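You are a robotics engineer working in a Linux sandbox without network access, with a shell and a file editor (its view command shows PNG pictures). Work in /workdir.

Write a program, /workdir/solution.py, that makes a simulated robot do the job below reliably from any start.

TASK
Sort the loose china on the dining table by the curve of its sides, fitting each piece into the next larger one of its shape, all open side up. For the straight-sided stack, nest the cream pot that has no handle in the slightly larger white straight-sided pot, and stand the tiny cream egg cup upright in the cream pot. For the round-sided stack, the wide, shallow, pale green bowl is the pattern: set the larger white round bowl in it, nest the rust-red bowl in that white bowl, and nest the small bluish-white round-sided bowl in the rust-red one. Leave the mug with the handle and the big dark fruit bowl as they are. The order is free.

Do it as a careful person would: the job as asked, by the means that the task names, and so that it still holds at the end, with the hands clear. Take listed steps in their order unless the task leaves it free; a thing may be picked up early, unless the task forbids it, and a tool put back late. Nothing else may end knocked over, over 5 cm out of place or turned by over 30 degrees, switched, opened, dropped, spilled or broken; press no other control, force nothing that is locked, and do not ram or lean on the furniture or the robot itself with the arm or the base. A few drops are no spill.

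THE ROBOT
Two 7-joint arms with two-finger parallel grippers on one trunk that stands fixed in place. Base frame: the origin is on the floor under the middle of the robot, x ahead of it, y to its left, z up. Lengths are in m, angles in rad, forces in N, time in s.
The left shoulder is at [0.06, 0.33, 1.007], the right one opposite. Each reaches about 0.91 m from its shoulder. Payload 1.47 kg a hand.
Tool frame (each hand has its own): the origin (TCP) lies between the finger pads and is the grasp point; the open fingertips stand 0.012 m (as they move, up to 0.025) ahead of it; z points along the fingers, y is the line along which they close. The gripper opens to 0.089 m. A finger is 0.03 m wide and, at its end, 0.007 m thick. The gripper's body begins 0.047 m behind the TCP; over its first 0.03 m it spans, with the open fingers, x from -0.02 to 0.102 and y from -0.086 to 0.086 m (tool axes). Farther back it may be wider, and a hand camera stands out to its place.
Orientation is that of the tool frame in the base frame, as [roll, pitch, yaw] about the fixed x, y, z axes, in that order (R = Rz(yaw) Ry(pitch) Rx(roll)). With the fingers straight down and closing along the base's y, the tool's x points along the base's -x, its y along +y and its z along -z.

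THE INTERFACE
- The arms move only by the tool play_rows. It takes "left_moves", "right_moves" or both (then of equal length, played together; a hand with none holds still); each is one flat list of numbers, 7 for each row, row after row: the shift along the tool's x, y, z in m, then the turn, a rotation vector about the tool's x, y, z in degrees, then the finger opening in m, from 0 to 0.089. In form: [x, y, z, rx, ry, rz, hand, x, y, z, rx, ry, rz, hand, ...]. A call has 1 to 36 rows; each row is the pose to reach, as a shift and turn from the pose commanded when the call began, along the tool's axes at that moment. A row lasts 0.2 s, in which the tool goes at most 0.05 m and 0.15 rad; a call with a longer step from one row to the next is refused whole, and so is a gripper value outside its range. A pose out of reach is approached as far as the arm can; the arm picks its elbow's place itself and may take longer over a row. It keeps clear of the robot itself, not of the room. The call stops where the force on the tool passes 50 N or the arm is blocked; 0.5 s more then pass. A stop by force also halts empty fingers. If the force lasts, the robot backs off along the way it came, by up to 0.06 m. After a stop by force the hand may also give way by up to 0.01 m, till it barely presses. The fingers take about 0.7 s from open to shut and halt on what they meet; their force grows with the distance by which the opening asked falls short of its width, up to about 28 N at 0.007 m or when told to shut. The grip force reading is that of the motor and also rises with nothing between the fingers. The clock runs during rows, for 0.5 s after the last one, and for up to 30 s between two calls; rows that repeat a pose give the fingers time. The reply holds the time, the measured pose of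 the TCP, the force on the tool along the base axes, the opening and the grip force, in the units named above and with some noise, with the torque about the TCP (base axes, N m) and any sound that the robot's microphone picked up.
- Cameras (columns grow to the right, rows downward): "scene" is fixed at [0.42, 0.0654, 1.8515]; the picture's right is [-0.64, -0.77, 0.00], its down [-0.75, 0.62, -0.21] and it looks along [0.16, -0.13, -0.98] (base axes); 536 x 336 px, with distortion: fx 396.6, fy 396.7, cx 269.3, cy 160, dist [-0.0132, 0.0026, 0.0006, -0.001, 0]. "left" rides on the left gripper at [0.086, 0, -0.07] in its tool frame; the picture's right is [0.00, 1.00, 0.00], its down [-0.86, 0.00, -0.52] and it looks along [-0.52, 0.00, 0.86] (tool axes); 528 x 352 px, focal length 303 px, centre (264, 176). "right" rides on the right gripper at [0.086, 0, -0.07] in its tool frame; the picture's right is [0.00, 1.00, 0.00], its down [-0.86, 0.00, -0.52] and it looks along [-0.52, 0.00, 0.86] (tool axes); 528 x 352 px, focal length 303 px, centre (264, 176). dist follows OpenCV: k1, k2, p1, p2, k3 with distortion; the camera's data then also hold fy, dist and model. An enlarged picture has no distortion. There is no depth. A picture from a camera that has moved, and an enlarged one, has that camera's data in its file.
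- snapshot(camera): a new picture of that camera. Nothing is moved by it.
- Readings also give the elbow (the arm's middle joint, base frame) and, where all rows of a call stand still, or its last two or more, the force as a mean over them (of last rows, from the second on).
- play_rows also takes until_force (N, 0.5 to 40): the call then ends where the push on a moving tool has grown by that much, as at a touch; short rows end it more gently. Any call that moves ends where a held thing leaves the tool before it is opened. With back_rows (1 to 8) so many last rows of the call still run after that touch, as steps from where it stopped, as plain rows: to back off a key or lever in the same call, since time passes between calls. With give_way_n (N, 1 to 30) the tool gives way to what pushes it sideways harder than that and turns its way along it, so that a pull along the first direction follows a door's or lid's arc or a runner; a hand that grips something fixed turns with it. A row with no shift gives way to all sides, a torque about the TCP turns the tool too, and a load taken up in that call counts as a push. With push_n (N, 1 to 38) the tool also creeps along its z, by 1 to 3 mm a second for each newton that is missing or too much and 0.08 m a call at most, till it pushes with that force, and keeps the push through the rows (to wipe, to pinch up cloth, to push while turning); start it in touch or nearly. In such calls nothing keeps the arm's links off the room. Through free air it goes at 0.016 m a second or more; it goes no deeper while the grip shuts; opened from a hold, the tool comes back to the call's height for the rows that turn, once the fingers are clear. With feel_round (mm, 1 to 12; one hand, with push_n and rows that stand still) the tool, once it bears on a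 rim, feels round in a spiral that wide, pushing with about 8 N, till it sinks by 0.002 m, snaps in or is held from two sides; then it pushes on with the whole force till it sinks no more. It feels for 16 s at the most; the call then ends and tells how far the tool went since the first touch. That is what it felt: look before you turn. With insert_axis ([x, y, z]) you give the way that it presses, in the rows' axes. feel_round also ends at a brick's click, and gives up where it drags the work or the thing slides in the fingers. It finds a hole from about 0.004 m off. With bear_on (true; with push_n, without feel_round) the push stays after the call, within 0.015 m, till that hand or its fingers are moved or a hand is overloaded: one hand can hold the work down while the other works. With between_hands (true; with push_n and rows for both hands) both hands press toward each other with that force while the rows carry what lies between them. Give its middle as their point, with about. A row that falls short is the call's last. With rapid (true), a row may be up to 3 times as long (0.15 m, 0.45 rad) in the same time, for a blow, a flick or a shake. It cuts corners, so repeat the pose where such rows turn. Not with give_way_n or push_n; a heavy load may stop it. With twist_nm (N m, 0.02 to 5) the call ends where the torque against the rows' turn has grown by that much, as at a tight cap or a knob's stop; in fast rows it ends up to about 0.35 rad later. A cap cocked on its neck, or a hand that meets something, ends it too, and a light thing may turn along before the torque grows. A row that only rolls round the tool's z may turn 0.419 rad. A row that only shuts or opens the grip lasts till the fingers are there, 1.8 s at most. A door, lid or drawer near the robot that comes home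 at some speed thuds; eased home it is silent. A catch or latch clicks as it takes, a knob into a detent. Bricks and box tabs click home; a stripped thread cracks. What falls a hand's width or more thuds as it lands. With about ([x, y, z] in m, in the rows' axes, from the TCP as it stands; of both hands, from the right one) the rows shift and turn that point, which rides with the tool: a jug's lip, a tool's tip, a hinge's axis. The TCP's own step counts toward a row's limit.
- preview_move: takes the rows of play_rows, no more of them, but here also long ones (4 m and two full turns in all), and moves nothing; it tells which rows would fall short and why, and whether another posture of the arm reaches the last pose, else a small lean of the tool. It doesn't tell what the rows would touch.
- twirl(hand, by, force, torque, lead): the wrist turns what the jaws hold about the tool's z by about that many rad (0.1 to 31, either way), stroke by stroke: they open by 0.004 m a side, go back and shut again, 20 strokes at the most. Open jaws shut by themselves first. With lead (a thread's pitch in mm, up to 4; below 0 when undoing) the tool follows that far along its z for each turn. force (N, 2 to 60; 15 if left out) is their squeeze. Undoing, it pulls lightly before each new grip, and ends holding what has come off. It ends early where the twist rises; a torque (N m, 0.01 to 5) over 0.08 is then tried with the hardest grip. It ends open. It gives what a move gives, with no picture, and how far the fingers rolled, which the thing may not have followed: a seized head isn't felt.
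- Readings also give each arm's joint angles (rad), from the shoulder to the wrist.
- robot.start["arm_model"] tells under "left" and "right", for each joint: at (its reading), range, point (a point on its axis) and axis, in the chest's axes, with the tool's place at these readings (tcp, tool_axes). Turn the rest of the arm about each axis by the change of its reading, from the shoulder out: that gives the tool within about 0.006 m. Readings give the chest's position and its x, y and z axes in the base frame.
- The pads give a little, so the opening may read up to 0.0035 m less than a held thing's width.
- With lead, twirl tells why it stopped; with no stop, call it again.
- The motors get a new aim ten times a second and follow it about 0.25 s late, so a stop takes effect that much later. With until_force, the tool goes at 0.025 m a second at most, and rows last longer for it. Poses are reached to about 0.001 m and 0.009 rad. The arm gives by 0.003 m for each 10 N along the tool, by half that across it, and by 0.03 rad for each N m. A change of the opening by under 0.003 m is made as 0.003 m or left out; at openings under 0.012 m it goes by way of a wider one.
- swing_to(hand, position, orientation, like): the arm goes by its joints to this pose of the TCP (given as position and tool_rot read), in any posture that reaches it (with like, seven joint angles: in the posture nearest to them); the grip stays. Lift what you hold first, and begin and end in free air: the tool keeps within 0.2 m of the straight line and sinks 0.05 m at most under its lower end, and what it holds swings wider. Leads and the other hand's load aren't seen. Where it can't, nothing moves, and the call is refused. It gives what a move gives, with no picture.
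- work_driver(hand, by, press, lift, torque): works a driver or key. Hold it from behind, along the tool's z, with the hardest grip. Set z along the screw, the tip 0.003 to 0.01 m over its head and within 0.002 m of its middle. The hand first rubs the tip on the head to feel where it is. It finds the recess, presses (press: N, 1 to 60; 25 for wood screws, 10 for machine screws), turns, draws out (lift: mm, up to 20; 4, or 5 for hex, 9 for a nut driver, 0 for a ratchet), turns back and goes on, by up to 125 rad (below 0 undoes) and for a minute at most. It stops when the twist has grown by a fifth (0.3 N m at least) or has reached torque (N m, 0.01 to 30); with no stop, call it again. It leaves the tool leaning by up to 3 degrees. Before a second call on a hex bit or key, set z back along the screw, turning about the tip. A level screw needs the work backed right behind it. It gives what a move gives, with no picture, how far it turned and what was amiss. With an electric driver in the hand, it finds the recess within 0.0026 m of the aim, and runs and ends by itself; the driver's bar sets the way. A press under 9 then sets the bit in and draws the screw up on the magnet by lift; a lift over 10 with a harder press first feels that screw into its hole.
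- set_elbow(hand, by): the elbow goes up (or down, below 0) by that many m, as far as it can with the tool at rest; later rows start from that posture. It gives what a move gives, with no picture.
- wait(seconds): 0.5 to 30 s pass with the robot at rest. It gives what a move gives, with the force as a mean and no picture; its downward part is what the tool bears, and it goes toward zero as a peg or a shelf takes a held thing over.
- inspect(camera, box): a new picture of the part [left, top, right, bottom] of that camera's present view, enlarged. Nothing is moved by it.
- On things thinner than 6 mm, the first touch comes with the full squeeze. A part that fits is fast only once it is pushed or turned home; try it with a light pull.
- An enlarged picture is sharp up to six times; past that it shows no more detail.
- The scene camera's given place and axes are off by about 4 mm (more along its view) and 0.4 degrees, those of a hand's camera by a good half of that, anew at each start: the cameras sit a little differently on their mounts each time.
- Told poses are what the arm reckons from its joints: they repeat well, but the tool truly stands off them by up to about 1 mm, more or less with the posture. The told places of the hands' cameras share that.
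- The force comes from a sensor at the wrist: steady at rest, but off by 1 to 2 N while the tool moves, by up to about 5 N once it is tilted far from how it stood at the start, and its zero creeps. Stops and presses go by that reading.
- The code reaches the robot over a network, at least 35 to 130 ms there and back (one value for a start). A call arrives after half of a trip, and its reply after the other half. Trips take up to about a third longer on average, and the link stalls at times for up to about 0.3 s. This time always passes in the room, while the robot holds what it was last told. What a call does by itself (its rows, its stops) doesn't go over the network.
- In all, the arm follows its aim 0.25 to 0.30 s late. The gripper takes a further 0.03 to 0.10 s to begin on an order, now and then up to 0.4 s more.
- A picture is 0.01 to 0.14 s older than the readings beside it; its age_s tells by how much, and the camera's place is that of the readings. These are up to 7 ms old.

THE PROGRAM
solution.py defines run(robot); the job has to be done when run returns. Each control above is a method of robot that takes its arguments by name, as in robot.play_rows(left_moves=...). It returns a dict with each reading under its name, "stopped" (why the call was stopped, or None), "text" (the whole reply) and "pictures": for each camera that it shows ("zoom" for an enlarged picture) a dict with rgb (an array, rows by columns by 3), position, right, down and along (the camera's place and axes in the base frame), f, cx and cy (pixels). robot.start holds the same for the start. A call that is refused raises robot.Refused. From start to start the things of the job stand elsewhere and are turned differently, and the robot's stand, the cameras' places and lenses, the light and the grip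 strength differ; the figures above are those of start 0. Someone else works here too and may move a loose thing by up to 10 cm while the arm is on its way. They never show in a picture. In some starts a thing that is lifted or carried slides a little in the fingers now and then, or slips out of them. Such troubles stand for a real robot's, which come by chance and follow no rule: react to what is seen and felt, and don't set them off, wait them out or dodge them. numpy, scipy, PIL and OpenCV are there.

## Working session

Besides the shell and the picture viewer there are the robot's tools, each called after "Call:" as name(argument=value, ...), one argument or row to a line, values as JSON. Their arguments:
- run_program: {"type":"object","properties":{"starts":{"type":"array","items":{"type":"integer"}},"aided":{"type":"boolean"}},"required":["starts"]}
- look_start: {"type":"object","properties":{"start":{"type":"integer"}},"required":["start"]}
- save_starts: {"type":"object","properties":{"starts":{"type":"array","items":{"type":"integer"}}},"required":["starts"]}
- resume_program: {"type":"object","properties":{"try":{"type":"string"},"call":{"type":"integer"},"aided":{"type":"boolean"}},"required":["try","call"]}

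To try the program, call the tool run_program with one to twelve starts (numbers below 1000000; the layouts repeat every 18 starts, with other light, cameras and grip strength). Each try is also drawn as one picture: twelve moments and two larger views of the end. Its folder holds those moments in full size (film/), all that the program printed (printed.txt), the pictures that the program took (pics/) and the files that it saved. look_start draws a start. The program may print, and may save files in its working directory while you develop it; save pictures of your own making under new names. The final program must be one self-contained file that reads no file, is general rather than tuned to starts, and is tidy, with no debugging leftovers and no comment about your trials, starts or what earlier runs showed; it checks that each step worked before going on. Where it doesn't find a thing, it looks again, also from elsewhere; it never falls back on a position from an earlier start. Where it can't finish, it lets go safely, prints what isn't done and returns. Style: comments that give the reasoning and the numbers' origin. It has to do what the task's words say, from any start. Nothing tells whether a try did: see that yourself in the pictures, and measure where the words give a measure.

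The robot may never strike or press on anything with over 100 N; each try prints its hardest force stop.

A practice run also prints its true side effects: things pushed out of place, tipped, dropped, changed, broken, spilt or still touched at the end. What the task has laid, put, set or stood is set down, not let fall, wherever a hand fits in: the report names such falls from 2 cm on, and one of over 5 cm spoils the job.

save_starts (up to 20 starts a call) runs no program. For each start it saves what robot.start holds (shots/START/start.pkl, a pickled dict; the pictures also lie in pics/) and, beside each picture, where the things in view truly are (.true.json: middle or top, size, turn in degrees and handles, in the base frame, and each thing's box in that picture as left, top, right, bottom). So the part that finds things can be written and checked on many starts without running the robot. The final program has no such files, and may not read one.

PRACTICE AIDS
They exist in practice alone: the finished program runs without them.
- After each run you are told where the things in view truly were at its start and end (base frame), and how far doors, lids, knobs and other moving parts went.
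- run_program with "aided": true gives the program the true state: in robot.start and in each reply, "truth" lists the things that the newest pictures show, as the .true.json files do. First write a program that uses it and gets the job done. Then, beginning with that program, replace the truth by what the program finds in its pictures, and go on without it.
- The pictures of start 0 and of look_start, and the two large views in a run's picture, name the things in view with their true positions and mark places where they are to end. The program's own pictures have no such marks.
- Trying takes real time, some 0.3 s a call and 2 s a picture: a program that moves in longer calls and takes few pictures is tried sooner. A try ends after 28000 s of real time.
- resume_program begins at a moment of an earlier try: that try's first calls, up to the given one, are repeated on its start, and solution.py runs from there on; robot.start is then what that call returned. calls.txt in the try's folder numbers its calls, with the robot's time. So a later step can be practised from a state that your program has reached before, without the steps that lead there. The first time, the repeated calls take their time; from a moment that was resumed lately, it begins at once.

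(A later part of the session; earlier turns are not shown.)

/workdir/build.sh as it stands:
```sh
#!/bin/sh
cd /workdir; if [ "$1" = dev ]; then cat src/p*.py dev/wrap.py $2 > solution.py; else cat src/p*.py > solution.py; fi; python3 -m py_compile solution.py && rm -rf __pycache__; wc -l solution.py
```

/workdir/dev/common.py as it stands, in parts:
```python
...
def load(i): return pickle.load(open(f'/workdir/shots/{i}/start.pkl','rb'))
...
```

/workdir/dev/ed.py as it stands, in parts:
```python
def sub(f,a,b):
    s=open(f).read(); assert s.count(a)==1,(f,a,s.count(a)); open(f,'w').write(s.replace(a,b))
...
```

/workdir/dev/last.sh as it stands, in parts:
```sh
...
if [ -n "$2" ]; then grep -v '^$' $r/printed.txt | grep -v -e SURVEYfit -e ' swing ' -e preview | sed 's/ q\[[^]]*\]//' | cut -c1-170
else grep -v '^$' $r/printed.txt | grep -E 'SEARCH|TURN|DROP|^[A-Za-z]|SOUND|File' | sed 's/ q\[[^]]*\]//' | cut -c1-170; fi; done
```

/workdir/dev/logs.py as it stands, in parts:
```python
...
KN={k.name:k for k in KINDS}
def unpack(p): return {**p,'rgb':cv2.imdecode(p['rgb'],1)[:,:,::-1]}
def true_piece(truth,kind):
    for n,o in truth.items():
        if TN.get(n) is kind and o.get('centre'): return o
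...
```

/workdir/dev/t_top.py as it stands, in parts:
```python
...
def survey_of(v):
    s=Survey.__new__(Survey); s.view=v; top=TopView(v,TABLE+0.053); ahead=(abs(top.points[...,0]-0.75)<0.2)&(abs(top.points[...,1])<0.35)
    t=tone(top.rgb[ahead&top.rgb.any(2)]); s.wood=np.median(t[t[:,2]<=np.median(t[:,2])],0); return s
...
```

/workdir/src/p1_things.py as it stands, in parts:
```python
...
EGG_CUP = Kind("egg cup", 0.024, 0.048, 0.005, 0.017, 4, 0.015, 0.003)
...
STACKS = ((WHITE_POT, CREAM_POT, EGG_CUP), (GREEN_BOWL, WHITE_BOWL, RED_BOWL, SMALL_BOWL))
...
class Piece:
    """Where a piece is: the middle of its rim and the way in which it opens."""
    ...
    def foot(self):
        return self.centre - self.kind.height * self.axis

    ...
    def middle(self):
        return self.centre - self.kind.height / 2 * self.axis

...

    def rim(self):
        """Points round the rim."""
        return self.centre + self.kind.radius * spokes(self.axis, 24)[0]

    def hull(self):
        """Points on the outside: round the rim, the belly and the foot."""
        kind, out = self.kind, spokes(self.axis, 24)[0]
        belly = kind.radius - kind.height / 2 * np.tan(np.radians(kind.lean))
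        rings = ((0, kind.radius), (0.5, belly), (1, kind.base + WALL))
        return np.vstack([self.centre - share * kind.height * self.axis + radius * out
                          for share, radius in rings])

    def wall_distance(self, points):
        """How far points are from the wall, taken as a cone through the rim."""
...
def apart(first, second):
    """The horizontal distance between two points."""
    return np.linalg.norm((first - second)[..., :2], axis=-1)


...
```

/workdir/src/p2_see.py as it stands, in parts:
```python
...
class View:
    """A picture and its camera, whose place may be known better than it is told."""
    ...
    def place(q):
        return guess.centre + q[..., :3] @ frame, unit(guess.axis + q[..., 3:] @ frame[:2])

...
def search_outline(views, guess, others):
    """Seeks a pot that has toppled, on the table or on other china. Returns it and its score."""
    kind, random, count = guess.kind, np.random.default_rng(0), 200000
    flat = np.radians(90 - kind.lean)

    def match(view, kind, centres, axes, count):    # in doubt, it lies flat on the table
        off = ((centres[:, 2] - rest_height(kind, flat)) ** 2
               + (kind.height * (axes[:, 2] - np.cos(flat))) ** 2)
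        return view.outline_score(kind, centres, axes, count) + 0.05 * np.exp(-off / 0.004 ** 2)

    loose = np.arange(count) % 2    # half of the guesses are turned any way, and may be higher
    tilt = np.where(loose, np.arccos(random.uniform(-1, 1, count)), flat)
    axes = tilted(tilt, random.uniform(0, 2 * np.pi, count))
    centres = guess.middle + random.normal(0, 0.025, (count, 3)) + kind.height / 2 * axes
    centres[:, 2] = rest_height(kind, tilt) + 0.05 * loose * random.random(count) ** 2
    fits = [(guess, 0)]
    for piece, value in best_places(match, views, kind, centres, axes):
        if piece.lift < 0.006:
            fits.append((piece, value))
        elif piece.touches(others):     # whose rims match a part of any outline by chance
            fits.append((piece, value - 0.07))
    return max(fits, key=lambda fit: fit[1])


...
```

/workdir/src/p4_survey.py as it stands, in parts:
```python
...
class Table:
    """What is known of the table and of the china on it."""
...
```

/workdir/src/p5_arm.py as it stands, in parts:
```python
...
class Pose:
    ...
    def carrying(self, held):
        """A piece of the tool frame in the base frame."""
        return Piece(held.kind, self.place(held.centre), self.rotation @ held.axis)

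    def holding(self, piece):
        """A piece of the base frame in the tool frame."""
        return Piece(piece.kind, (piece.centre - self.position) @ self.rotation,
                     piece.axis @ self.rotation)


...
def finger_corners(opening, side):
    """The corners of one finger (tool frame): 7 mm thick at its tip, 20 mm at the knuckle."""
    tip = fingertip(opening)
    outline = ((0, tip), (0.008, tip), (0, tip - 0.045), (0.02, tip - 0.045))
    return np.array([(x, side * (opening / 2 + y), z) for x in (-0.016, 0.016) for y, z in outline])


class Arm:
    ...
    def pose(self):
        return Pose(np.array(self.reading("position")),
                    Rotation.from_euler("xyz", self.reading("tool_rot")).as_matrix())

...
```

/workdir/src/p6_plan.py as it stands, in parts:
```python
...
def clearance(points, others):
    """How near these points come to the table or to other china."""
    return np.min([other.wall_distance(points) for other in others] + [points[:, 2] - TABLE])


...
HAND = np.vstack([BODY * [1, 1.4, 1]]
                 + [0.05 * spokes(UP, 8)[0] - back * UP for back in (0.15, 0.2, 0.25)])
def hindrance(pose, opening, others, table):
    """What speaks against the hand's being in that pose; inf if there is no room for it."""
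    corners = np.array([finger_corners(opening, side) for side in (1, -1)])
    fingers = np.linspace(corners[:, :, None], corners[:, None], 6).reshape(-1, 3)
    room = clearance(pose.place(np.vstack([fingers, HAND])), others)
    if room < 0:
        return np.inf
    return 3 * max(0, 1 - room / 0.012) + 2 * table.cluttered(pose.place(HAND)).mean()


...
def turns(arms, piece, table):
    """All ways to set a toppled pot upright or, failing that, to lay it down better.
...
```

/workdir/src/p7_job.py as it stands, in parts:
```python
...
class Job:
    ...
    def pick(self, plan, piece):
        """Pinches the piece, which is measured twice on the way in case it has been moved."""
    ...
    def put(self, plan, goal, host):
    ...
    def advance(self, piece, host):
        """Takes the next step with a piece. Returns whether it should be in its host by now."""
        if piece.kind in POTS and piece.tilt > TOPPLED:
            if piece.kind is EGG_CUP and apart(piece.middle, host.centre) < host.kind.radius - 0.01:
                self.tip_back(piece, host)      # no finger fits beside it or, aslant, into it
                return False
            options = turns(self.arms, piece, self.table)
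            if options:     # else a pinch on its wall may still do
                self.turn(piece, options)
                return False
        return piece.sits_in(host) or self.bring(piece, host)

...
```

View /workdir/runs/041_start426/film.png

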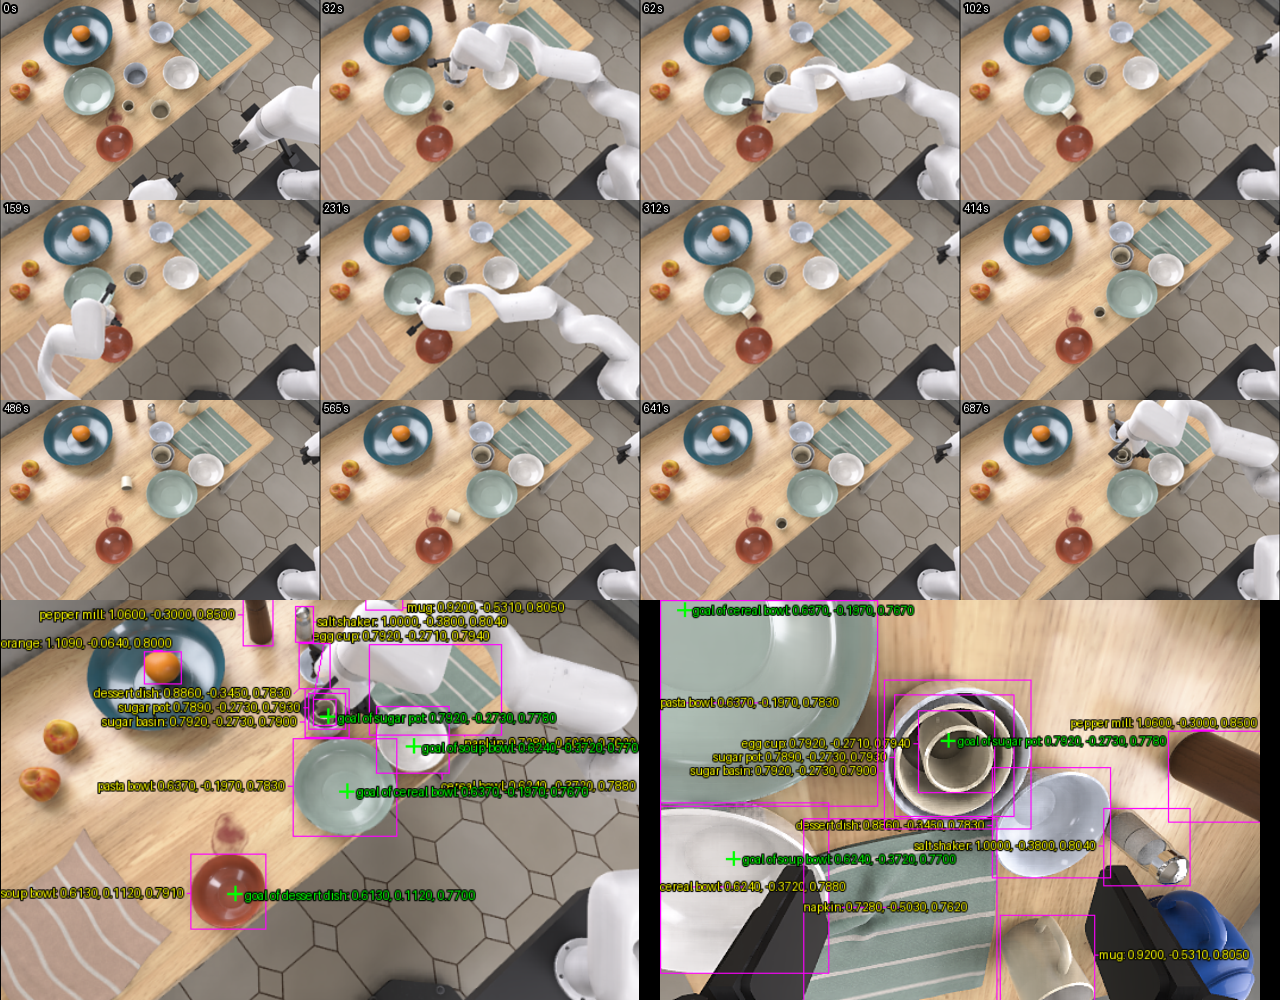

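```bash
cd /workdir; for s in 421 420 427; do echo == $s; grep -v '^$' runs/041_start$s/printed.txt | grep -E 'SEARCH|TURN|DROP|^[A-Za-z]|SOUND|File' | sed 's/ q\[[^]]*\]//' | cut -c1-160 | head -42; done
```

```text
== 421
The right arm sets the cream pot in the white pot.
  DROP cream pot at 0.078 -> off host 0.115 z 0.788 tilt 0
Setback: forced drop.
     SEARCH #50 cream pot at [ 0.733 -0.04   0.816] moved [-0.3 -0.2  0.5] tilt 0.0 score 0.69 err [ 0.3 -0.8  0.4] true tilt 0 cpu 6
The right arm sets the cream pot in the white pot.
  DROP cream pot at 0.073 -> off host 0.196 z 0.796 tilt 84
Setback: forced drop.
     SEARCH #84 cream pot at [ 0.797 -0.135  0.817] moved [ 14.4 -35.4   1.6] tilt 35.5 score 0.41 err [ 144.  -149.2   -1.8] true tilt 84 cpu 5
     SEARCH outline #84 cream pot at [ 0.806 -0.141  0.799] tilt 153.1 az 3 score 0.36 err [ 138.8 -147.7    2.7] true tilt 84
     SEARCH #92 cream pot at [0.67  0.042 0.852] moved [ 0.3 40.1 37.3] tilt 40.6 score 0.26 err [-11.9  25.7  35.5] true tilt 84 cpu 5
     SEARCH outline #92 cream pot at [0.666 0.007 0.797] tilt 83.8 az 146 score 0.61 err [-0.9  0.3  0.9] true tilt 84
  TURN right cost 2.0 w 0.080 lengthways 0.00 picklean 24 aside -0.000 put h 0 lean 70 -> tilt 6 az 180 at [ 0.62  -0.     0.791]
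The right arm turns the toppled cream pot.
The right arm sets the cream pot in the white pot.
  DROP cream pot at 0.000 -> off host 0.229 z 0.788 tilt 0
Setback: forced drop.
     SEARCH #155 cream pot at [ 0.79  -0.131  0.837] moved [-16.3  -0.9  21.8] tilt 31.5 score 0.45 err [ 202.5 -102.2   25.4] true tilt 0 cpu 5
     SEARCH outline #155 cream pot at [ 0.797 -0.131  0.794] tilt 163.4 az 10 score 0.39 err [ 195.4 -103.3    6.2] true tilt 0
The right arm sets the cream pot in the white pot.
The right arm sets the egg cup in the cream pot.
Setback: the right arm was stopped in row 2 (right hand): the held thing left the tool; the commanded pose is now the measured one.
The right arm sets the egg cup in the cream pot.
RESULT True
robot t 344.4 calls 242 cpu 78 real 807
== 420
The right arm sets the cream pot in the white pot.
The right arm sets the egg cup in the cream pot.
  DROP egg cup at 0.052 -> off host 0.073 z 0.784 tilt 0
Setback: forced drop.
     SEARCH #79 egg cup at [ 0.691 -0.028  0.809] moved [ 0.5 -1.9 -0.3] tilt 0.0 score 0.68 err [ 1.4 -0.9  0.7] true tilt 0 cpu 5
The right arm sets the egg cup in the cream pot.
  DROP egg cup at 0.064 -> off host 0.102 z 0.782 tilt 87
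Setback: forced drop.
     SEARCH #112 egg cup at [ 0.739 -0.089  0.833] moved [ 18.1 -40.3  25. ] tilt 32.9 score 0.42 err [  37.4 -100.2   30.8] true tilt 87 cpu 5
     SEARCH outline #112 egg cup at [0.709 0.024 0.781] tilt 84.9 az 37 score 0.58 err [ 1.6  0.9 -0.9] true tilt 87
  TURN left cost 4.2 w 0.048 lengthways 0.00 picklean 12 aside -0.000 put h 0 lean 70 -> tilt 14 az -0 at [ 0.62  -0.     0.788]
The left arm turns the toppled egg cup.
The right arm sets the egg cup in the cream pot.
Setback: the fingers missed the egg cup.
The right arm sets the egg cup in the cream pot.
  DROP egg cup at 0.033 -> off host 0.160 z 0.782 tilt 86
Setback: forced drop.
     SEARCH #199 egg cup at [ 0.759 -0.088  0.835] moved [  9.8 -17.8  26.6] tilt 31.4 score 0.48 err [ 117.9 -119.2   32.1] true tilt 86 cpu 5
     SEARCH outline #199 egg cup at [ 0.76  -0.075  0.782] tilt 85.6 az 130 score 0.35 err [ 124.6 -117.3    0.1] true tilt 86
     SEARCH #206 egg cup at [0.675 0.107 0.803] moved [40.9 61.2 -4.9] tilt 48.4 score 0.27 err [30.4 50.   5.2] true tilt 86 cpu 5
     SEARCH outline #206 egg cup at [0.636 0.043 0.782] tilt 86.6 az 112 score 0.56 err [0.6 1.5 0.1] true tilt 86
  TURN right cost 4.2 w 0.048 lengthways 0.00 picklean 0 aside 0.000 put h 0 lean 70 -> tilt 17 az 0 at [ 0.62  -0.     0.788]
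The right arm turns the toppled egg cup.
The left arm sets the egg cup in the cream pot.
RESULT True
robot t 423.1 calls 264 cpu 81 real 972
== 427
The right arm sets the cream pot in the white pot.
Setback: the cream pot is not where it was.
The right arm sets the cream pot in the white pot.
The right arm sets the egg cup in the cream pot.
  DROP egg cup at 0.082 -> off host 0.078 z 0.782 tilt 87
Setback: forced drop.
     SEARCH #99 egg cup at [ 0.745 -0.167  0.838] moved [ 14.1 -38.3  30.3] tilt 60.6 score 0.40 err [ 68.9 -16.1  44.5] true tilt 87 cpu 5
     SEARCH outline #99 egg cup at [ 0.697 -0.157  0.783] tilt 87.4 az -84 score 0.39 err [ 0.5 -1.8  0.9] true tilt 87
     SEARCH #107 egg cup at [ 0.76  -0.185  0.837] moved [ 61.7 -30.6  29.2] tilt 27.7 score 0.45 err [ 67.3 -19.5  34. ] true tilt 87 cpu 5
     SEARCH outline #107 egg cup at [ 0.697 -0.158  0.782] tilt 86.3 az -85 score 0.42 err [ 0.  -2.6  0.3] true tilt 87
Setback: no arm can bring the egg cup to its place.
     SEARCH #127 egg cup at [ 0.75  -0.18   0.842] moved [51.2  1.6 57.7] tilt 38.5 score 0.38 err [ 65.5 -16.5  40.8] true tilt 87 cpu 5
     SEARCH outline #127 egg cup at [ 0.697 -0.157  0.782] tilt 86.9 az -83 score 0.35 err [ 0.3 -2.  -0. ] true tilt 87
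     SEARCH #135 egg cup at [ 0.753 -0.154  0.836] moved [54.9 -0.4 27.6] tilt 54.7 score 0.39 err [ 70.5 -12.4  39.7] true tilt 87 cpu 5
     SEARCH outline #135 egg cup at [ 0.707 -0.156  0.783] tilt 86.7 az 89 score 0.37 err [10.4 -0.6  1.2] true tilt 87
Looking for the egg cup from elsewhere.
Setback: the egg cup is not to be seen.
     SEARCH #188 egg cup at [ 0.76  -0.189  0.832] moved [61.  -7.7 48.4] tilt 43.7 score 0.39 err [ 74.1 -22.   32.8] true tilt 87 cpu 5
     SEARCH outline #188 egg cup at [ 0.697 -0.157  0.782] tilt 86.2 az -85 score 0.44 err [ 0.3 -2.2  0.2] true tilt 87
Setback: no arm can bring the egg cup to its place.
     SEARCH #208 egg cup at [ 0.749 -0.178  0.841] moved [50.   3.3 57.1] tilt 42.5 score 0.38 err [ 67.8 -18.4  41.2] true tilt 87 cpu 5
     SEARCH outline #208 egg cup at [ 0.698 -0.157  0.783] tilt 87.1 az -83 score 0.36 err [ 1.  -2.3  0.7] true tilt 87
     SEARCH #216 egg cup at [ 0.747 -0.169  0.841] moved [ 48.7 -15.4  32.9] tilt 52.5 score 0.38 err [ 68.4 -18.   44.3] true tilt 87 cpu 5
     SEARCH outline #216 egg cup at [ 0.698 -0.156  0.782] tilt 92.0 az -82 score 0.38 err [ 0.7 -0.6 -0.4] true tilt 87
Looking for the egg cup from elsewhere.
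Setback: the egg cup is not to be seen.
     SEARCH #270 egg cup at [ 0.76  -0.189  0.832] moved [61.1 -8.3 48.1] tilt 42.9 score 0.40 err [ 75.3 -23.2  32.2] true tilt 87 cpu 5
     SEARCH outline #270 egg cup at [ 0.697 -0.157  0.782] tilt 84.5 az -85 score 0.43 err [ 0.5 -2.   0.4] true tilt 87
Setback: no arm can bring the egg cup to its place.
     SEARCH #290 egg cup at [ 0.761 -0.19   0.833] moved [61.2 -9.1 48. ] tilt 43.5 score 0.39 err [ 75.1 -22.7  33.3] true tilt 87 cpu 5
     SEARCH outline #290 egg cup at [ 0.697 -0.157  0.783] tilt 86.5 az -86 score 0.44 err [ 0.5 -2.5  0.7] true tilt 87
Setback: no arm can bring the egg cup to its place.
     SEARCH #310 egg cup at [ 0.747 -0.177  0.841] moved [47.7  4.7 56.3] tilt 53.4 score 0.38 err [ 68.8 -17.4  44.2] true tilt 87 cpu 5
     SEARCH outline #310 egg cup at [ 0.698 -0.157  0.782] tilt 87.1 az -84 score 0.35 err [ 1.  -1.8  0.2] true tilt 87
     SEARCH #318 egg cup at [ 0.756 -0.153  0.835] moved [57.5  1.3 27. ] tilt 51.9 score 0.40 err [ 70.9 -12.   38.2] true tilt 87 cpu 5
     SEARCH outline #318 egg cup at [ 0.708 -0.155  0.783] tilt 86.7 az 91 score 0.37 err [11.1 -0.3  1.4] true tilt 87
Looking for the egg cup from elsewhere.
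Setback: the egg cup is not to be seen.
     SEARCH #371 egg cup at [ 0.75  -0.177  0.839] moved [50.7  4.6 54.5] tilt 33.2 score 0.38 err [ 65.5 -17.6  36.6] true tilt 87 cpu 6
     SEARCH outline #371 egg cup at [ 0.698 -0.157  0.782] tilt 87.3 az -83 score 0.35 err [ 0.8 -2.3  0.1] true tilt 87
     SEARCH #379 egg cup at [ 0.753 -0.154  0.835] moved [55.   0.1 26.9] tilt 55.2 score 0.40 err [ 70.4 -12.4  39.2] true tilt 87 cpu 5
     SEARCH outline #379 egg cup at [ 0.698 -0.157  0.783] tilt 87.0 az -83 score 0.39 err [ 0.6 -2.4  1.1] true tilt 87
```

```bash
cd /workdir; cat dev/t_turn.py dev/t_neg.py dev/pairs.py dev/ed.py dev/base.py
```

```text
from falls import *
from t_top import survey_of
class A(Arm):
    def __init__(s,name): s.name=name; s.sign=1 if name=='left' else -1; s.shoulder=np.array([0.06,s.sign*0.33,1.007])
arms=[A('left'),A('right')]
if not os.path.exists('toppled.pkl'):
    out=[]
    for s in states('030_*'):
        k=s['kind']; c=np.array(s['true']['centre'])
        for v in s['views']:
            for o in s['others']:
                if o.kind not in HOSTS[k]: v.hide(o.hull())
        p,sc=search_outline(s['views'],standing(k,c),s['others']); out.append((p.centre,p.axis))
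    pickle.dump(out,open('toppled.pkl','wb'))
P=pickle.load(open('toppled.pkl','rb'))
def desc(t,p):
    held=t.pick.holding(p); r=t.put.carrying(held); z=t.pick.rotation[:,2]
    return f"{t.arm.name} cost {t.cost:.1f} w {t.width:.3f} picklean {np.degrees(np.arccos(-z[2])):.0f} aside {held.middle[0]:.3f} put h {np.degrees(t.put.heading):.0f} lean {np.degrees(np.arccos(-t.put.rotation[2,2])):.0f} -> tilt {r.tilt:.0f} az {np.degrees(np.arctan2(r.axis[1],r.axis[0])):.0f} at {np.round(r.middle,2)}"
for s,q in zip(states('030_*'),P):
    k=s['kind']; p=Piece(k,*q); T=Table(); T.survey=survey_of(s['scene']); T.pieces={o.kind:o for o in s['others']}; T.pieces[k]=p
    T.front=min(0.56,min(o.foot[0]-o.kind.base for o in s['others'] if o.kind in STACKS[0]))
    print(s['run'][-3:],k.name,'tilt',round(p.tilt),'az',round(np.degrees(np.arctan2(p.axis[1],p.axis[0]))),np.round(p.middle,3),'spots',len(free_spots(k,T)))
    for step in range(3):
        t0=time.time(); o=turns(arms,p,T)
        if not o: print('    none'); break
        print('   ',len(o),desc(o[0],p),round(time.time()-t0,1)); turn_poses(o[0],p,T)
        r=o[0].put.carrying(o[0].pick.holding(p))
        if r.tilt<30: break
        tl=np.radians(90-k.lean); ax=tilted(tl,np.arctan2(r.axis[1],r.axis[0])); c=r.middle+k.height/2*ax; c[2]=rest_height(k,tl); p=Piece(k,c,ax); T.pieces[k]=p
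from pairs import *
from multiprocessing import Pool
S=[s for s in pairs('03[4-9]_*') if s['true'] and s['true']['tilt']>30]
for s in states('030_*'): S.append(dict(run=s['run'][-12:],n=0,kind=s['kind'],true=s['true'],others=s['others'],V=s['views'],guess=standing(s['kind'],s['true']['centre'])))
def one(i):
    s=S[i]; k=s['kind']; c=np.array(s['true']['centre'])
    V=s.get('V') or views_of(s)
    for v in V:
        for o in s['others']:
            if o.kind not in HOSTS[k]: v.hide(o.hull())
    p,sc=search_outline(V,s['guess'],s['others'])
    each=[v.outline_score(k,p.centre[None],p.axis[None])[0] for v in V]
    for v in V: v.hide(ball(c,np.hypot(k.radius,k.height/2)))
    g=standing(k,c+0.07*level(np.float64(i)))
    q,neg=search_outline(V,g,s['others'])
    return f"{s['run']} {s['n']} {k.name} true {s['true']['tilt']} pos {sc:.2f} {np.round(each,2)} tilt {p.tilt:.0f} err {np.linalg.norm(p.middle-c)*1e3:.0f} | neg {neg:.2f} tilt {q.tilt:.0f} lift {q.lift*1e3:.0f} near {min((round(apart(o.centre,q.middle)*1e3),o.kind.name) for o in s['others'])}"
if __name__=='__main__':
    cv2.setNumThreads(0)
    with Pool(2) as P:
        for t in P.imap(one,range(len(S))): print(t,flush=True)
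from falls import *
def pairs(pattern):
    """view pairs of logged searches"""
    out=[]
    for run in sorted(glob.glob('/workdir/runs/'+pattern)):
        if not os.path.exists(run+'/log.pkl'): continue
        st={}; shots=[]; last=-1
        for l in pickle.load(open(run+'/log.pkl','rb')):
            if 'rep' in l:
                st.update({a:b for a,b in l['rep'].items() if a!='pictures'})
                if l['call']=='snapshot' and l['args']['camera']!='scene':
                    c=l['args']['camera']; shots.append((l['rep']['pictures'][c],Pose(*tool(st,c))))
            if l['call']=='search' and 'others' in l and l['n']!=last:
                last=l['n']; out.append(dict(run=run.split('/')[-1],n=l['n'],kind=KN[l['kind']],guess=Piece(KN[l['kind']],*l['guess']),shots=shots[-2:],origins=l['origins'],
                    others=[Piece(KN[n],c,a) for n,c,a in l['others']],true=true_piece(l['truth'],KN[l['kind']])))
    return out
def views_of(s,kind=None,hide=()):
    kind=kind or s['kind']; V=[]
    for (pic,pose),o in zip(s['shots'],s['origins']):
        v=View(unpack(pic),o)
        for side in(1,-1): v.hide(pose.place(finger_corners(WIDE,side)))
        for q in s['others']:
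            if q.kind not in HOSTS[kind]: v.hide(q.hull())
        for h in hide: v.hide(h)
        V.append(v)
    return V
def ball(c,r): return np.array(c)+r*unit(np.random.default_rng(0).normal(size=(200,3)))
def sub(f,a,b):
    s=open(f).read(); assert s.count(a)==1,(f,a,s.count(a)); open(f,'w').write(s.replace(a,b))
p1,p2,p3,p4,p5,p6,p7=('/workdir/src/'+n for n in('p1_things.py','p2_see.py','p3_find.py','p4_survey.py','p5_arm.py','p6_plan.py','p7_job.py'))
import pickle
import numpy as np, cv2
from scipy.spatial.transform import Rotation as Rot

def frame(z, y):
    z=np.array(z,float); z/=np.linalg.norm(z); y=np.array(y,float); y-=z*(y@z); y/=np.linalg.norm(y)
    return np.column_stack([np.cross(y,z),y,z])
class Bot:
    def __init__(s,robot):
        s.r=robot; s.st=dict(robot.start); s.open={'left':0.089,'right':0.089}; s.log=[]
    def upd(s,rep):
        s.st.update({k:v for k,v in rep.items()}); return rep
    def pose(s,h):
        return np.array(s.st[h+'_position']),Rot.from_euler('xyz',s.st[h+'_tool_rot']).as_matrix()
    def move(s,h,p=None,R=None,op=None,step=0.04,**kw):
        p0,R0=s.pose(h)
        p=p0 if p is None else np.array(p,float); R=R0 if R is None else R
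        if op is not None: s.open[h]=op
        d=R0.T@(p-p0); w=Rot.from_matrix(R0.T@R).as_rotvec()
        n=max(1,int(np.ceil(max(np.linalg.norm(d)/step,np.linalg.norm(w)/0.13))))
        n=min(n,36)
        rows=[]
        for i in range(1,n+1): rows+=list(d*i/n)+list(np.degrees(w*i/n))+[s.open[h]]
        rep=s.upd(s.r.play_rows(**{h+'_moves':[float(x) for x in rows]},**kw))
        print(h[0],'miss mm',np.round((np.array(rep[h+'_position'])-p)*1000,1),'rot',round(float(np.linalg.norm(Rot.from_matrix(s.pose(h)[1].T@R).as_rotvec())),3),'F',rep[h+'_force'],'op',rep[h+'_opening'],(rep['stopped'] or '')[:90])
        return rep
    def grip(s,h,op):
        s.open[h]=op
        rep=s.upd(s.r.play_rows(**{h+'_moves':[0,0,0,0,0,0,op]}))
        print(h,'grip',op,'op',rep[h+'_opening'],rep[h+'_finger_force'],'F',rep[h+'_force'],'T',rep[h+'_ft_torque'],rep['stopped'])
        return rep
    def snap(s,cam,tag='',box=None):
        rep=s.r.snapshot(camera=cam) if box is None else s.r.inspect(camera=cam,box=[int(b) for b in box])
        s.upd(rep); pic=list(rep['pictures'].values())[0]
        s.log.append((tag,cam,pic,{k:v for k,v in s.st.items() if k not in('pictures','arm_model')}))
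        return pic
    def dump(s): pickle.dump(s.log,open('log.pkl','wb'))
def truth(st): return {o['name']:o for o in st['truth']}
def project(pic,P):
    d=np.asarray(P)-pic['position']; z=d@pic['along']
    return np.stack([pic['cx']+pic['f']*(d@pic['right'])/z,pic['cy']+pic.get('fy',pic['f'])*(d@pic['down'])/z],-1)
Z=np.array([0,0,1.0])
SH={'left':np.array([0.06,0.33,1.007]),'right':np.array([0.06,-0.33,1.007])}
def stretch(h,p,R):
    z=R[:,2]; d=p-0.247*z-SH[h]; a=d@z; r=np.linalg.norm(d-a*z)
    return np.hypot(a,r-0.076)
def pinch(c,Rr,az,side,beta,depth,slope=15):
    # c rim centre; az azimuth of pinch point; side: camera side
    s=np.radians(slope); b=np.radians(beta); e=np.array([np.cos(az),np.sin(az),0]); t=side*np.cross(Z,e)
    w=-np.cos(s)*Z-np.sin(s)*e; z=np.cos(b)*w+np.sin(b)*t; x=np.cos(b)*t-np.sin(b)*w
    R=np.column_stack([x,np.cross(z,x),z])
    tip=c+(Rr*0.985-0.0025)*e+(depth-0.015*np.sin(b))*w
    return tip-0.024*z,R
def across(c,az,beta,depth,tipz):
    b=np.radians(beta); t=np.array([np.cos(az),np.sin(az),0]); w=-Z
    z=np.cos(b)*w+np.sin(b)*t; x=np.cos(b)*t-np.sin(b)*w
    R=np.column_stack([x,np.cross(z,x),z])
    tip=c+(depth-0.015*np.sin(b))*w
    return tip-tipz*z,R
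def bearing(h,c): return np.arctan2(c[1]-SH[h][1],c[0]-SH[h][0])
def show(b,names,tag=''):
    b.snap('scene',tag); T=truth(b.st)
    for n in names: print('   ',tag,n,{k:T[n][k] for k in('centre','tilt','foot_top_z','yaw')} if n in T else None)
    return T
def rimc(T,n): return np.array([*T[n]['centre'][:2],T[n]['foot_top_z'][1]])
def weigh(b,h):
    r=b.upd(b.r.wait(seconds=1.0)); print('    wait',r[h+'_force'],r[h+'_ft_torque'],r[h+'_opening'],r[h+'_finger_force'])
```

```bash
cd /workdir; f() { grep -v '^$' runs/041_start$1/printed.txt | grep -v -e SURVEYfit -e preview | sed 's/ q\[[^]]*\]//' | cut -c1-190; }; f 421 | grep -B9 -A8 'held thing left' | head -40; echo; f 420 | grep -B10 -A3 'fingers missed'; cat dev/falls.py
```

```text
The right arm sets the egg cup in the cream pot.
  PLAN right side 1 slant 20 pick 2 put 35 cost 2.9
   #193 t289.0 play_ r 9r p[0.6669, -0.0603, 0.9029] F[-0.1, 0.0, -0.4] op 0.0235 0.1 | [0.673, -0.084, 0.784] tilt 0 z [0.76, 0.808] 
     fit #194 egg cup at [ 0.674 -0.086  0.81 ] moved [-0.9 -0.6  1. ] tilt 0.3 score 0.73 seen 0.82 err [ 0.6 -1.9  1.8] true tilt 0
   #195 t290.2 play_ r 2r p[0.6654, -0.0643, 0.8532] F[0.0, 0.3, -0.2] op 0.0235 0.1 | [0.673, -0.084, 0.784] tilt 0 z [0.76, 0.808] 
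     fit #196 egg cup at [ 0.674 -0.085  0.81 ] moved [0.2 0.5 0. ] tilt 0.5 score 0.62 seen 0.79 err [ 0.7 -1.4  1.8] true tilt 0
   #197 t291.3 play_ r 1r p[0.6658, -0.0644, 0.845] F[0.1, 0.2, -0.1] op 0.0235 0.1 | [0.673, -0.084, 0.784] tilt 0 z [0.76, 0.808] 
   #198 t293.3 play_ r 7r p[0.6651, -0.0655, 0.8201] F[0.0, -0.2, 0.0] op 0.0235 0.1 | [0.673, -0.084, 0.784] tilt 0 z [0.76, 0.808] 
   #199 t294.5 play_ r 1r p[0.665, -0.0655, 0.8199] F[-0.4, 0.1, -0.3] op 0.0105 27.6 | [0.672, -0.084, 0.785] tilt 3 z [0.759, 0.811] 
   #200 t296.0 play_ r 2r p[0.6658, -0.0658, 0.8382] F[0.0, 0.2, -0.5] op 0.0 22.7 | [0.681, -0.078, 0.784] tilt 0 z [0.76, 0.808] stopped in row 2 (right hand): the held thing left
Setback: the right arm was stopped in row 2 (right hand): the held thing left the tool; the commanded pose is now the measured one.
   #201 t297.2 play_ r 1r p[0.6658, -0.0658, 0.8382] F[0.0, 0.2, -0.4] op 0.0241 0.1 | [0.681, -0.078, 0.784] tilt 0 z [0.76, 0.808] 
   #202 t299.4 play_ r 7r p[0.6457, -0.0743, 0.9103] F[0.1, 0.2, -0.2] op 0.0241 0.0 | [0.681, -0.078, 0.784] tilt 0 z [0.76, 0.808] 
   #203 t302.3 swing r 0r p[0.3796, -0.5799, 1.03] F[0.1, 0.1, -0.3] op 0.0241 0.1 | [0.681, -0.078, 0.784] tilt 0 z [0.76, 0.808] 
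   #212 t310.4 play_ r 22r p[0.647, -0.0867, 0.9424] F[-0.1, 0.0, -0.2] op 0.0887 0.1 | [0.681, -0.078, 0.784] tilt 0 z [0.76, 0.808] 
     fit #213 egg cup at [ 0.682 -0.079  0.809] moved [ 0.3 -0.4  0.6] tilt 0.3 score 0.71 seen 1.00 err [ 1.  -1.   1.5] true tilt 0
   #215 t312.9 play_ r 8r p[0.7405, -0.1417, 0.9449] F[-0.1, 0.0, -0.4] op 0.0887 0.0 | [0.681, -0.078, 0.784] tilt 0 z [0.76, 0.808] 
     fit #216 cream pot at [ 0.805 -0.13   0.822] moved [-0.4  0.1  1.4] tilt 0.8 score 0.78 seen 1.00 err [ 0.4 -0.9  1.5] true tilt 0
     fit #216 white pot at [ 0.804 -0.134  0.82 ] moved [-1.  -4.1 -0.5] tilt 0.2 score 0.70 seen 1.00 err [-0.  -0.8 -0.5] true tilt 0

The right arm sets the egg cup in the cream pot.
  PLAN right side -1 slant 10 pick 31 put -9 cost 1.9
   #146 t223.6 play_ r 12r p[0.6202, -0.0242, 0.9043] F[0.4, 0.2, 0.3] op 0.0235 0.1 | [0.609, 0.001, 0.784] tilt 0 z [0.76, 0.808] 
     fit #147 egg cup at [0.61  0.001 0.809] moved [-0.6  0.9 -0.2] tilt 0.3 score 0.66 seen 0.94 err [ 0.4 -0.4  1.3] true tilt 0
   #148 t224.8 play_ r 2r p[0.6177, -0.0198, 0.8524] F[0.4, 0.1, 0.7] op 0.0235 0.1 | [0.615, 0.007, 0.784] tilt 0 z [0.76, 0.809] 
     fit #149 egg cup at [0.608 0.001 0.81 ] moved [-1.1 -0.2  0.4] tilt 0.3 score 0.06 seen 0.80 err [-24.7 -26.5   1.7] true tilt 0
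     fit #149 egg cup at [0.619 0.017 0.802] moved [ 9.9 16.1 -7.7] tilt 2.0 score 0.61 seen 0.88 err [-14.4 -10.3  -6.4] true tilt 0
   #150 t226.2 play_ r 1r p[0.6273, -0.0027, 0.8361] F[-0.2, 0.3, 0.3] op 0.0235 0.0 | [0.672, 0.07, 0.784] tilt 0 z [0.76, 0.808] 
   #151 t228.2 play_ r 7r p[0.6268, -0.0021, 0.8115] F[-0.1, 0.1, 0.4] op 0.0235 0.0 | [0.672, 0.07, 0.784] tilt 0 z [0.76, 0.808] 
   #152 t229.4 play_ r 1r p[0.6268, -0.0018, 0.8116] F[0.2, 0.2, 0.5] op 0.0 21.5 | [0.672, 0.07, 0.784] tilt 0 z [0.76, 0.808] 
Setback: the fingers missed the egg cup.
   #153 t230.4 play_ r 1r p[0.6268, -0.0018, 0.8116] F[0.2, 0.2, 0.4] op 0.0241 0.0 | [0.672, 0.07, 0.784] tilt 0 z [0.76, 0.808] 
   #154 t232.8 play_ r 9r p[0.6008, -0.017, 0.9095] F[0.1, 0.2, 0.2] op 0.0241 0.0 | [0.672, 0.07, 0.784] tilt 0 z [0.76, 0.808] 
   #155 t235.6 swing r 0r p[0.3801, -0.5803, 1.0298] F[0.0, 0.5, 0.4] op 0.0241 0.1 | [0.672, 0.07, 0.784] tilt 0 z [0.76, 0.808] 
from logs import *
def states(pattern):
    out=[]
    for run in sorted(glob.glob('/workdir/runs/'+pattern)):
        if not os.path.exists(run+'/log.pkl'): continue
        L=pickle.load(open(run+'/log.pkl','rb')); s=None; scene=None
        for i,l in enumerate(L):
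            if l['call']=='snapshot' and l['args']['camera']=='scene': scene=l['rep']['pictures']['scene']
            if l['call']=='state':
                k=KN[l['kind']]
                s=dict(run=run,kind=k,last=Piece(k,*l['last']),true=true_piece(l['truth'],k),scene=View(unpack(scene),l['scene_origin']),
                       zoom=View(unpack(L[i+1]['rep']['pictures']['zoom']),l['scene_origin']),views=[],
                       others=[Piece(KN[n],*q) for n,q in l['pieces'].items() if KN[n] is not k]); out.append(s)
            if l['call']=='view' and s:
                v=View(unpack(L[i-1]['rep']['pictures'][l['cam']]),l['origin']); pose=Pose(*l['pose'])
                for side in(1,-1): v.hide(pose.place(finger_corners(WIDE,side)))
                s['views'].append(v)
    return out
def crop(v,p,half=0.075,size=220):
    c=v.project(np.array(p)); h=half*v.focal[0]/np.linalg.norm(np.array(p)-v.origin); sc=size/(2*h)
    M=np.array([[sc,0,size/2-sc*c[0]],[0,sc,size/2-sc*c[1]]]); return cv2.warpAffine(np.uint8(v.rgb[:,:,::-1]),M,(size,size),flags=cv2.INTER_CUBIC),M
if __name__=='__main__':
    ims=[];lab=[]
    for s in states('030_*'):
        for v in [s['zoom']]+s['views']: ims.append(crop(v,s['true']['centre'])[0]); lab.append(f"{s['run'][-3:]} {s['true']['tilt']}")
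        print(s['run'][-3:],s['kind'].name,s['true']['tilt'],'from last',round(apart(s['last'].centre,np.array(s['true']['centre'])),3))
    sheet(ims,'sheet.png',6,lab)
```

```bash
cd /workdir/dev; cat logs.py; cat t_top.py | head -20; python3 - <<'E'
from ed import *
sub(p6,'''    corners = np.array([finger_corners(opening, side) for side in (1, -1)])
    fingers = np.linspace(corners[:, :, None], corners[:, None], 6).reshape(-1, 3)
    room = clearance(pose.place(np.vstack([fingers, HAND])), others)
''','''    corners = np.array([finger_corners(opening, side) for side in (1, -1)])
    fingers = np.linspace(corners[:, :, None], corners[:, None], 6).reshape(-1, 3)
    gap = np.linspace(*corners, 40).reshape(-1, 3)      # a wall in it would be gripped as well
    room = clearance(pose.place(np.vstack([fingers, gap, HAND])), others)
''')
sub(p2,'''        if piece.lift < 0.006:
            fits.append((piece, value))
        elif''','''        if piece.lift < 0.006 and not any(piece.lies_over(other) for other in others):
            fits.append((piece, value))
        elif''')
sub(p1,'''    def rim(self):
''','''    def lies_over(self, other):
        """Whether its middle is well inside the other's rim, as seen from above."""
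        return apart(self.middle, other.centre) < other.kind.radius - 0.01

    def rim(self):
''')
sub(p7,'''piece.kind is EGG_CUP and apart(piece.middle, host.centre) < host.kind.radius - 0.01:''','''piece.kind is EGG_CUP and piece.lies_over(host):''')
E
cd ..; ./build.sh; nproc
```

```text
from common import *
KN={k.name:k for k in KINDS}
def unpack(p): return {**p,'rgb':cv2.imdecode(p['rgb'],1)[:,:,::-1]}
def true_piece(truth,kind):
    for n,o in truth.items():
        if TN.get(n) is kind and o.get('centre'): return o
def hand_fits(run):
    """every fit made in a hand picture: dict with picture, readings, truth"""
    L=pickle.load(open(run+'/log.pkl','rb')); st={}; out=[]; pic=None; k=0
    for l in L:
        if l['call']=='search': continue
        if l['call']=='fit':
            if l['origin'][2]<1.5: out.append({**l,'pic':pic,'cam':cam,'st':dict(st),'run':run,'second':k>0}); k+=1
        else:
            st.update({a:b for a,b in l['rep'].items() if a!='pictures'})
            if l['call']=='snapshot': cam=l['args']['camera']; pic=l['rep']['pictures'][cam]; k=0
    return out
def view_of(f):
    p=unpack(f['pic']); pose=Pose(*tool(f['st'],f['cam'])); v=View(p,pose.place(mount(f['run'],f['cam'])) if '013_' in f['run'] else f['origin'])
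    for s in(1,-1): v.hide(pose.place(finger_corners(f['st'][f['cam']+'_opening'],s)))
    return v,pose
def draw(img,v,piece,col,sc=1):
    o=spokes(piece.axis,60)[0]
    for p in v.project(piece.centre+piece.kind.radius*o-BEVEL*piece.axis): cv2.circle(img,tuple(np.int32((p+.5)*sc)),1,col,-1)

_M={}
def mount(run,h):
    if (run,h) not in _M:
        s=load(int(run.split('start')[1])); _M[run,h]=camera_mount(s['pictures'][h],*tool(s,h),s[h+'_opening'])
    return _M[run,h]
from falls import *
def survey_of(v):
    s=Survey.__new__(Survey); s.view=v; top=TopView(v,TABLE+0.053); ahead=(abs(top.points[...,0]-0.75)<0.2)&(abs(top.points[...,1])<0.35)
    t=tone(top.rgb[ahead&top.rgb.any(2)]); s.wood=np.median(t[t[:,2]<=np.median(t[:,2])],0); return s
if __name__=='__main__':
  for s in states('030_*'):
    t0=time.time(); P=survey_of(s['scene']).toppled(s['kind'],s['others'])
    print(' ->',s['run'][-3:],s['true']['tilt'],[round(apart(p,np.array(s['true']['centre']))*1e3) for p in P],round(time.time()-t0,1))
  L=pickle.load(open('/workdir/runs/030_start401/log.pkl','rb'))
  sc=[l for l in L if l['call']=='snapshot' and l['args']['camera']=='scene'][-1]
  T={}
  for l in L:
    for o in (l.get('rep') or {}).get('truth') or []: T[o['name']]=o
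  oth=[Piece(k,np.array(true_piece(T,k)['centre'])+k.height/2*UP,UP) for k in KINDS if k is not EGG_CUP and true_piece(T,k)]
  print(survey_of(View(unpack(sc['rep']['pictures']['scene']))).toppled(EGG_CUP,oth))
1564 solution.py
2
```

```bash
cd /workdir/dev; cat > t_wedge.py <<'E'
from falls import *
from t_top import survey_of
class A(Arm):
    def __init__(s,name): s.name=name; s.sign=1 if name=='left' else -1; s.shoulder=np.array([0.06,s.sign*0.33,1.007])
arms=[A('left'),A('right')]
def toppled_states(pattern):
    out=[]
    for run in sorted(glob.glob('/workdir/runs/'+pattern)):
        if not os.path.exists(run+'/log.pkl'): continue
        scene=None; seen=[]
        for l in pickle.load(open(run+'/log.pkl','rb')):
            if l['call']=='snapshot' and l['args']['camera']=='scene': scene=l['rep']['pictures']['scene']
            if l['call']=='search' and l.get('what')=='outline':
                k=KN[l['kind']]; t=true_piece(l['truth'],k); p=Piece(k,*l['fit'])
                if t and t['tilt']>30 and np.linalg.norm(p.middle-t['centre'])<0.006 and all(apart(p.middle,q)>0.01 for q in seen):
                    seen.append(p.middle)
                    out.append(dict(run=run.split('/')[-1],n=l['n'],p=p,scene=scene,score=l['score'],others=[Piece(KN[n],c,a) for n,c,a in l['others']]))
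    return out
def table_of(s):
    T=Table(); T.survey=survey_of(View(unpack(s['scene']))); T.pieces={o.kind:o for o in s['others']}; T.pieces[s['p'].kind]=s['p']
    T.front=min(0.56,min(o.foot[0]-o.kind.base for o in s['others'] if o.kind in STACKS[0])); return T
def desc(t,p):
    held=t.pick.holding(p); r=t.put.carrying(held); z=t.pick.rotation[:,2]
    return f"{t.arm.name} cost {t.cost:.1f} w {t.width:.3f} lw {abs(held.axis[1]):.1f} picklean {np.degrees(np.arccos(-z[2])):.0f} aside {held.middle[0]:.3f} -> tilt {r.tilt:.0f}"
if __name__=='__main__':
  for s in toppled_states('04[1-9]_*'):
    p=s['p']; T=table_of(s); o=turns(arms,p,T)
    near=sorted((round(float(q.wall_distance(p.hull()).min())*1e3),q.kind.name) for q in s['others'])[:2]
    print(s['run'][-3:],s['n'],p.kind.name,'tilt',round(p.tilt),np.round(p.middle[:2],2),f"{s['score']:.2f}",near,len(o),desc(o[0],p) if o else 'NONE',flush=True)
E
time python3 t_wedge.py
```

```text
420 112 egg cup tilt 85 [0.71 0.02] 0.58 [(9, 'pale green bowl'), (34, 'white pot')] 3212 left cost 4.1 w 0.048 lw 0.0 picklean 12 aside -0.000 -> tilt 14
420 206 egg cup tilt 87 [0.64 0.04] 0.56 [(65, 'pale green bowl'), (76, 'rust-red bowl')] 3174 right cost 4.1 w 0.048 lw 0.0 picklean 0 aside 0.000 -> tilt 17
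421 92 cream pot tilt 84 [0.67 0.01] 0.61 [(26, 'egg cup'), (31, 'pale green bowl')] 467 right cost 2.1 w 0.080 lw 0.0 picklean 24 aside -0.000 -> tilt 6
422 77 egg cup tilt 85 [ 0.75 -0.1 ] 0.51 [(1, 'pale green bowl'), (43, 'white pot')] 1208 right cost 4.3 w 0.048 lw 0.0 picklean 12 aside -0.000 -> tilt 22
423 105 egg cup tilt 85 [ 0.56 -0.15] 0.58 [(7, 'white bowl'), (119, 'white pot')] 3366 right cost 6.3 w 0.048 lw 0.0 picklean 12 aside 0.000 -> tilt 24
423 175 egg cup tilt 89 [0.67 0.04] 0.61 [(31, 'pale green bowl'), (61, 'white pot')] 2899 right cost 3.5 w 0.048 lw 0.0 picklean 12 aside 0.000 -> tilt 15
423 244 egg cup tilt 86 [0.68 0.08] 0.59 [(8, 'pale green bowl'), (65, 'rust-red bowl')] 2567 left cost 9.0 w 0.048 lw 0.0 picklean 24 aside 0.010 -> tilt 17
424 110 egg cup tilt 88 [0.71 0.06] 0.53 [(24, 'pale green bowl'), (73, 'white pot')] 1766 right cost 9.2 w 0.049 lw 1.0 picklean 24 aside 0.000 -> tilt 92
424 140 egg cup tilt 86 [ 0.65 -0.02] 0.50 [(80, 'white bowl'), (87, 'white pot')] 5095 right cost 2.6 w 0.048 lw 0.0 picklean 0 aside -0.000 -> tilt 16
424 199 egg cup tilt 85 [0.74 0.02] 0.55 [(26, 'pale green bowl'), (32, 'white pot')] 2955 left cost 4.6 w 0.048 lw 0.0 picklean 12 aside -0.000 -> tilt 18
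424 259 egg cup tilt 87 [ 0.74 -0.05] 0.61 [(-2, 'white pot'), (10, 'cream pot')] 1456 right cost 4.8 w 0.048 lw 0.0 picklean 12 aside -0.000 -> tilt 23
425 113 egg cup tilt 85 [0.76 0.09] 0.59 [(0, 'pale green bowl'), (31, 'white pot')] 888 left cost 5.0 w 0.048 lw 0.0 picklean 12 aside 0.000 -> tilt 13
426 84 egg cup tilt 89 [0.74 0.05] 0.59 [(0, 'pale green bowl'), (42, 'rust-red bowl')] 846 left cost 10.2 w 0.049 lw 1.0 picklean 12 aside 0.010 -> tilt 89
426 200 egg cup tilt 87 [ 0.66 -0.04] 0.41 [(71, 'rust-red bowl'), (78, 'white pot')] 2940 right cost 3.8 w 0.048 lw 0.0 picklean 0 aside 0.000 -> tilt 17
426 297 egg cup tilt 87 [ 0.8  -0.08] 0.60 [(28, 'pale green bowl'), (114, 'white pot')] 260 right cost 10.1 w 0.052 lw 1.0 picklean 24 aside -0.000 -> tilt 85
426 325 egg cup tilt 86 [ 0.66 -0.02] 0.47 [(50, 'rust-red bowl'), (81, 'pale green bowl')] 3169 left cost 4.2 w 0.048 lw 0.0 picklean 12 aside 0.000 -> tilt 10
427 99 egg cup tilt 87 [ 0.7  -0.16] 0.39 [(0, 'white bowl'), (0, 'white pot')] 0 NONE
428 85 cream pot tilt 86 [ 0.68 -0.03] 0.54 [(16, 'pale green bowl'), (81, 'egg cup')] 2466 right cost 3.2 w 0.079 lw 0.0 picklean 24 aside 0.000 -> tilt 7
430 87 cream pot tilt 84 [0.64 0.01] 0.55 [(51, 'pale green bowl'), (57, 'egg cup')] 2689 right cost 1.3 w 0.079 lw 0.0 picklean 12 aside -0.000 -> tilt 4
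431 154 egg cup tilt 87 [ 0.62 -0.07] 0.55 [(72, 'pale green bowl'), (102, 'white bowl')] 1602 right cost 2.7 w 0.048 lw 0.0 picklean 12 aside -0.000 -> tilt 6
real	1m2.503s
user	1m0.520s
sys	0m0.621s
```

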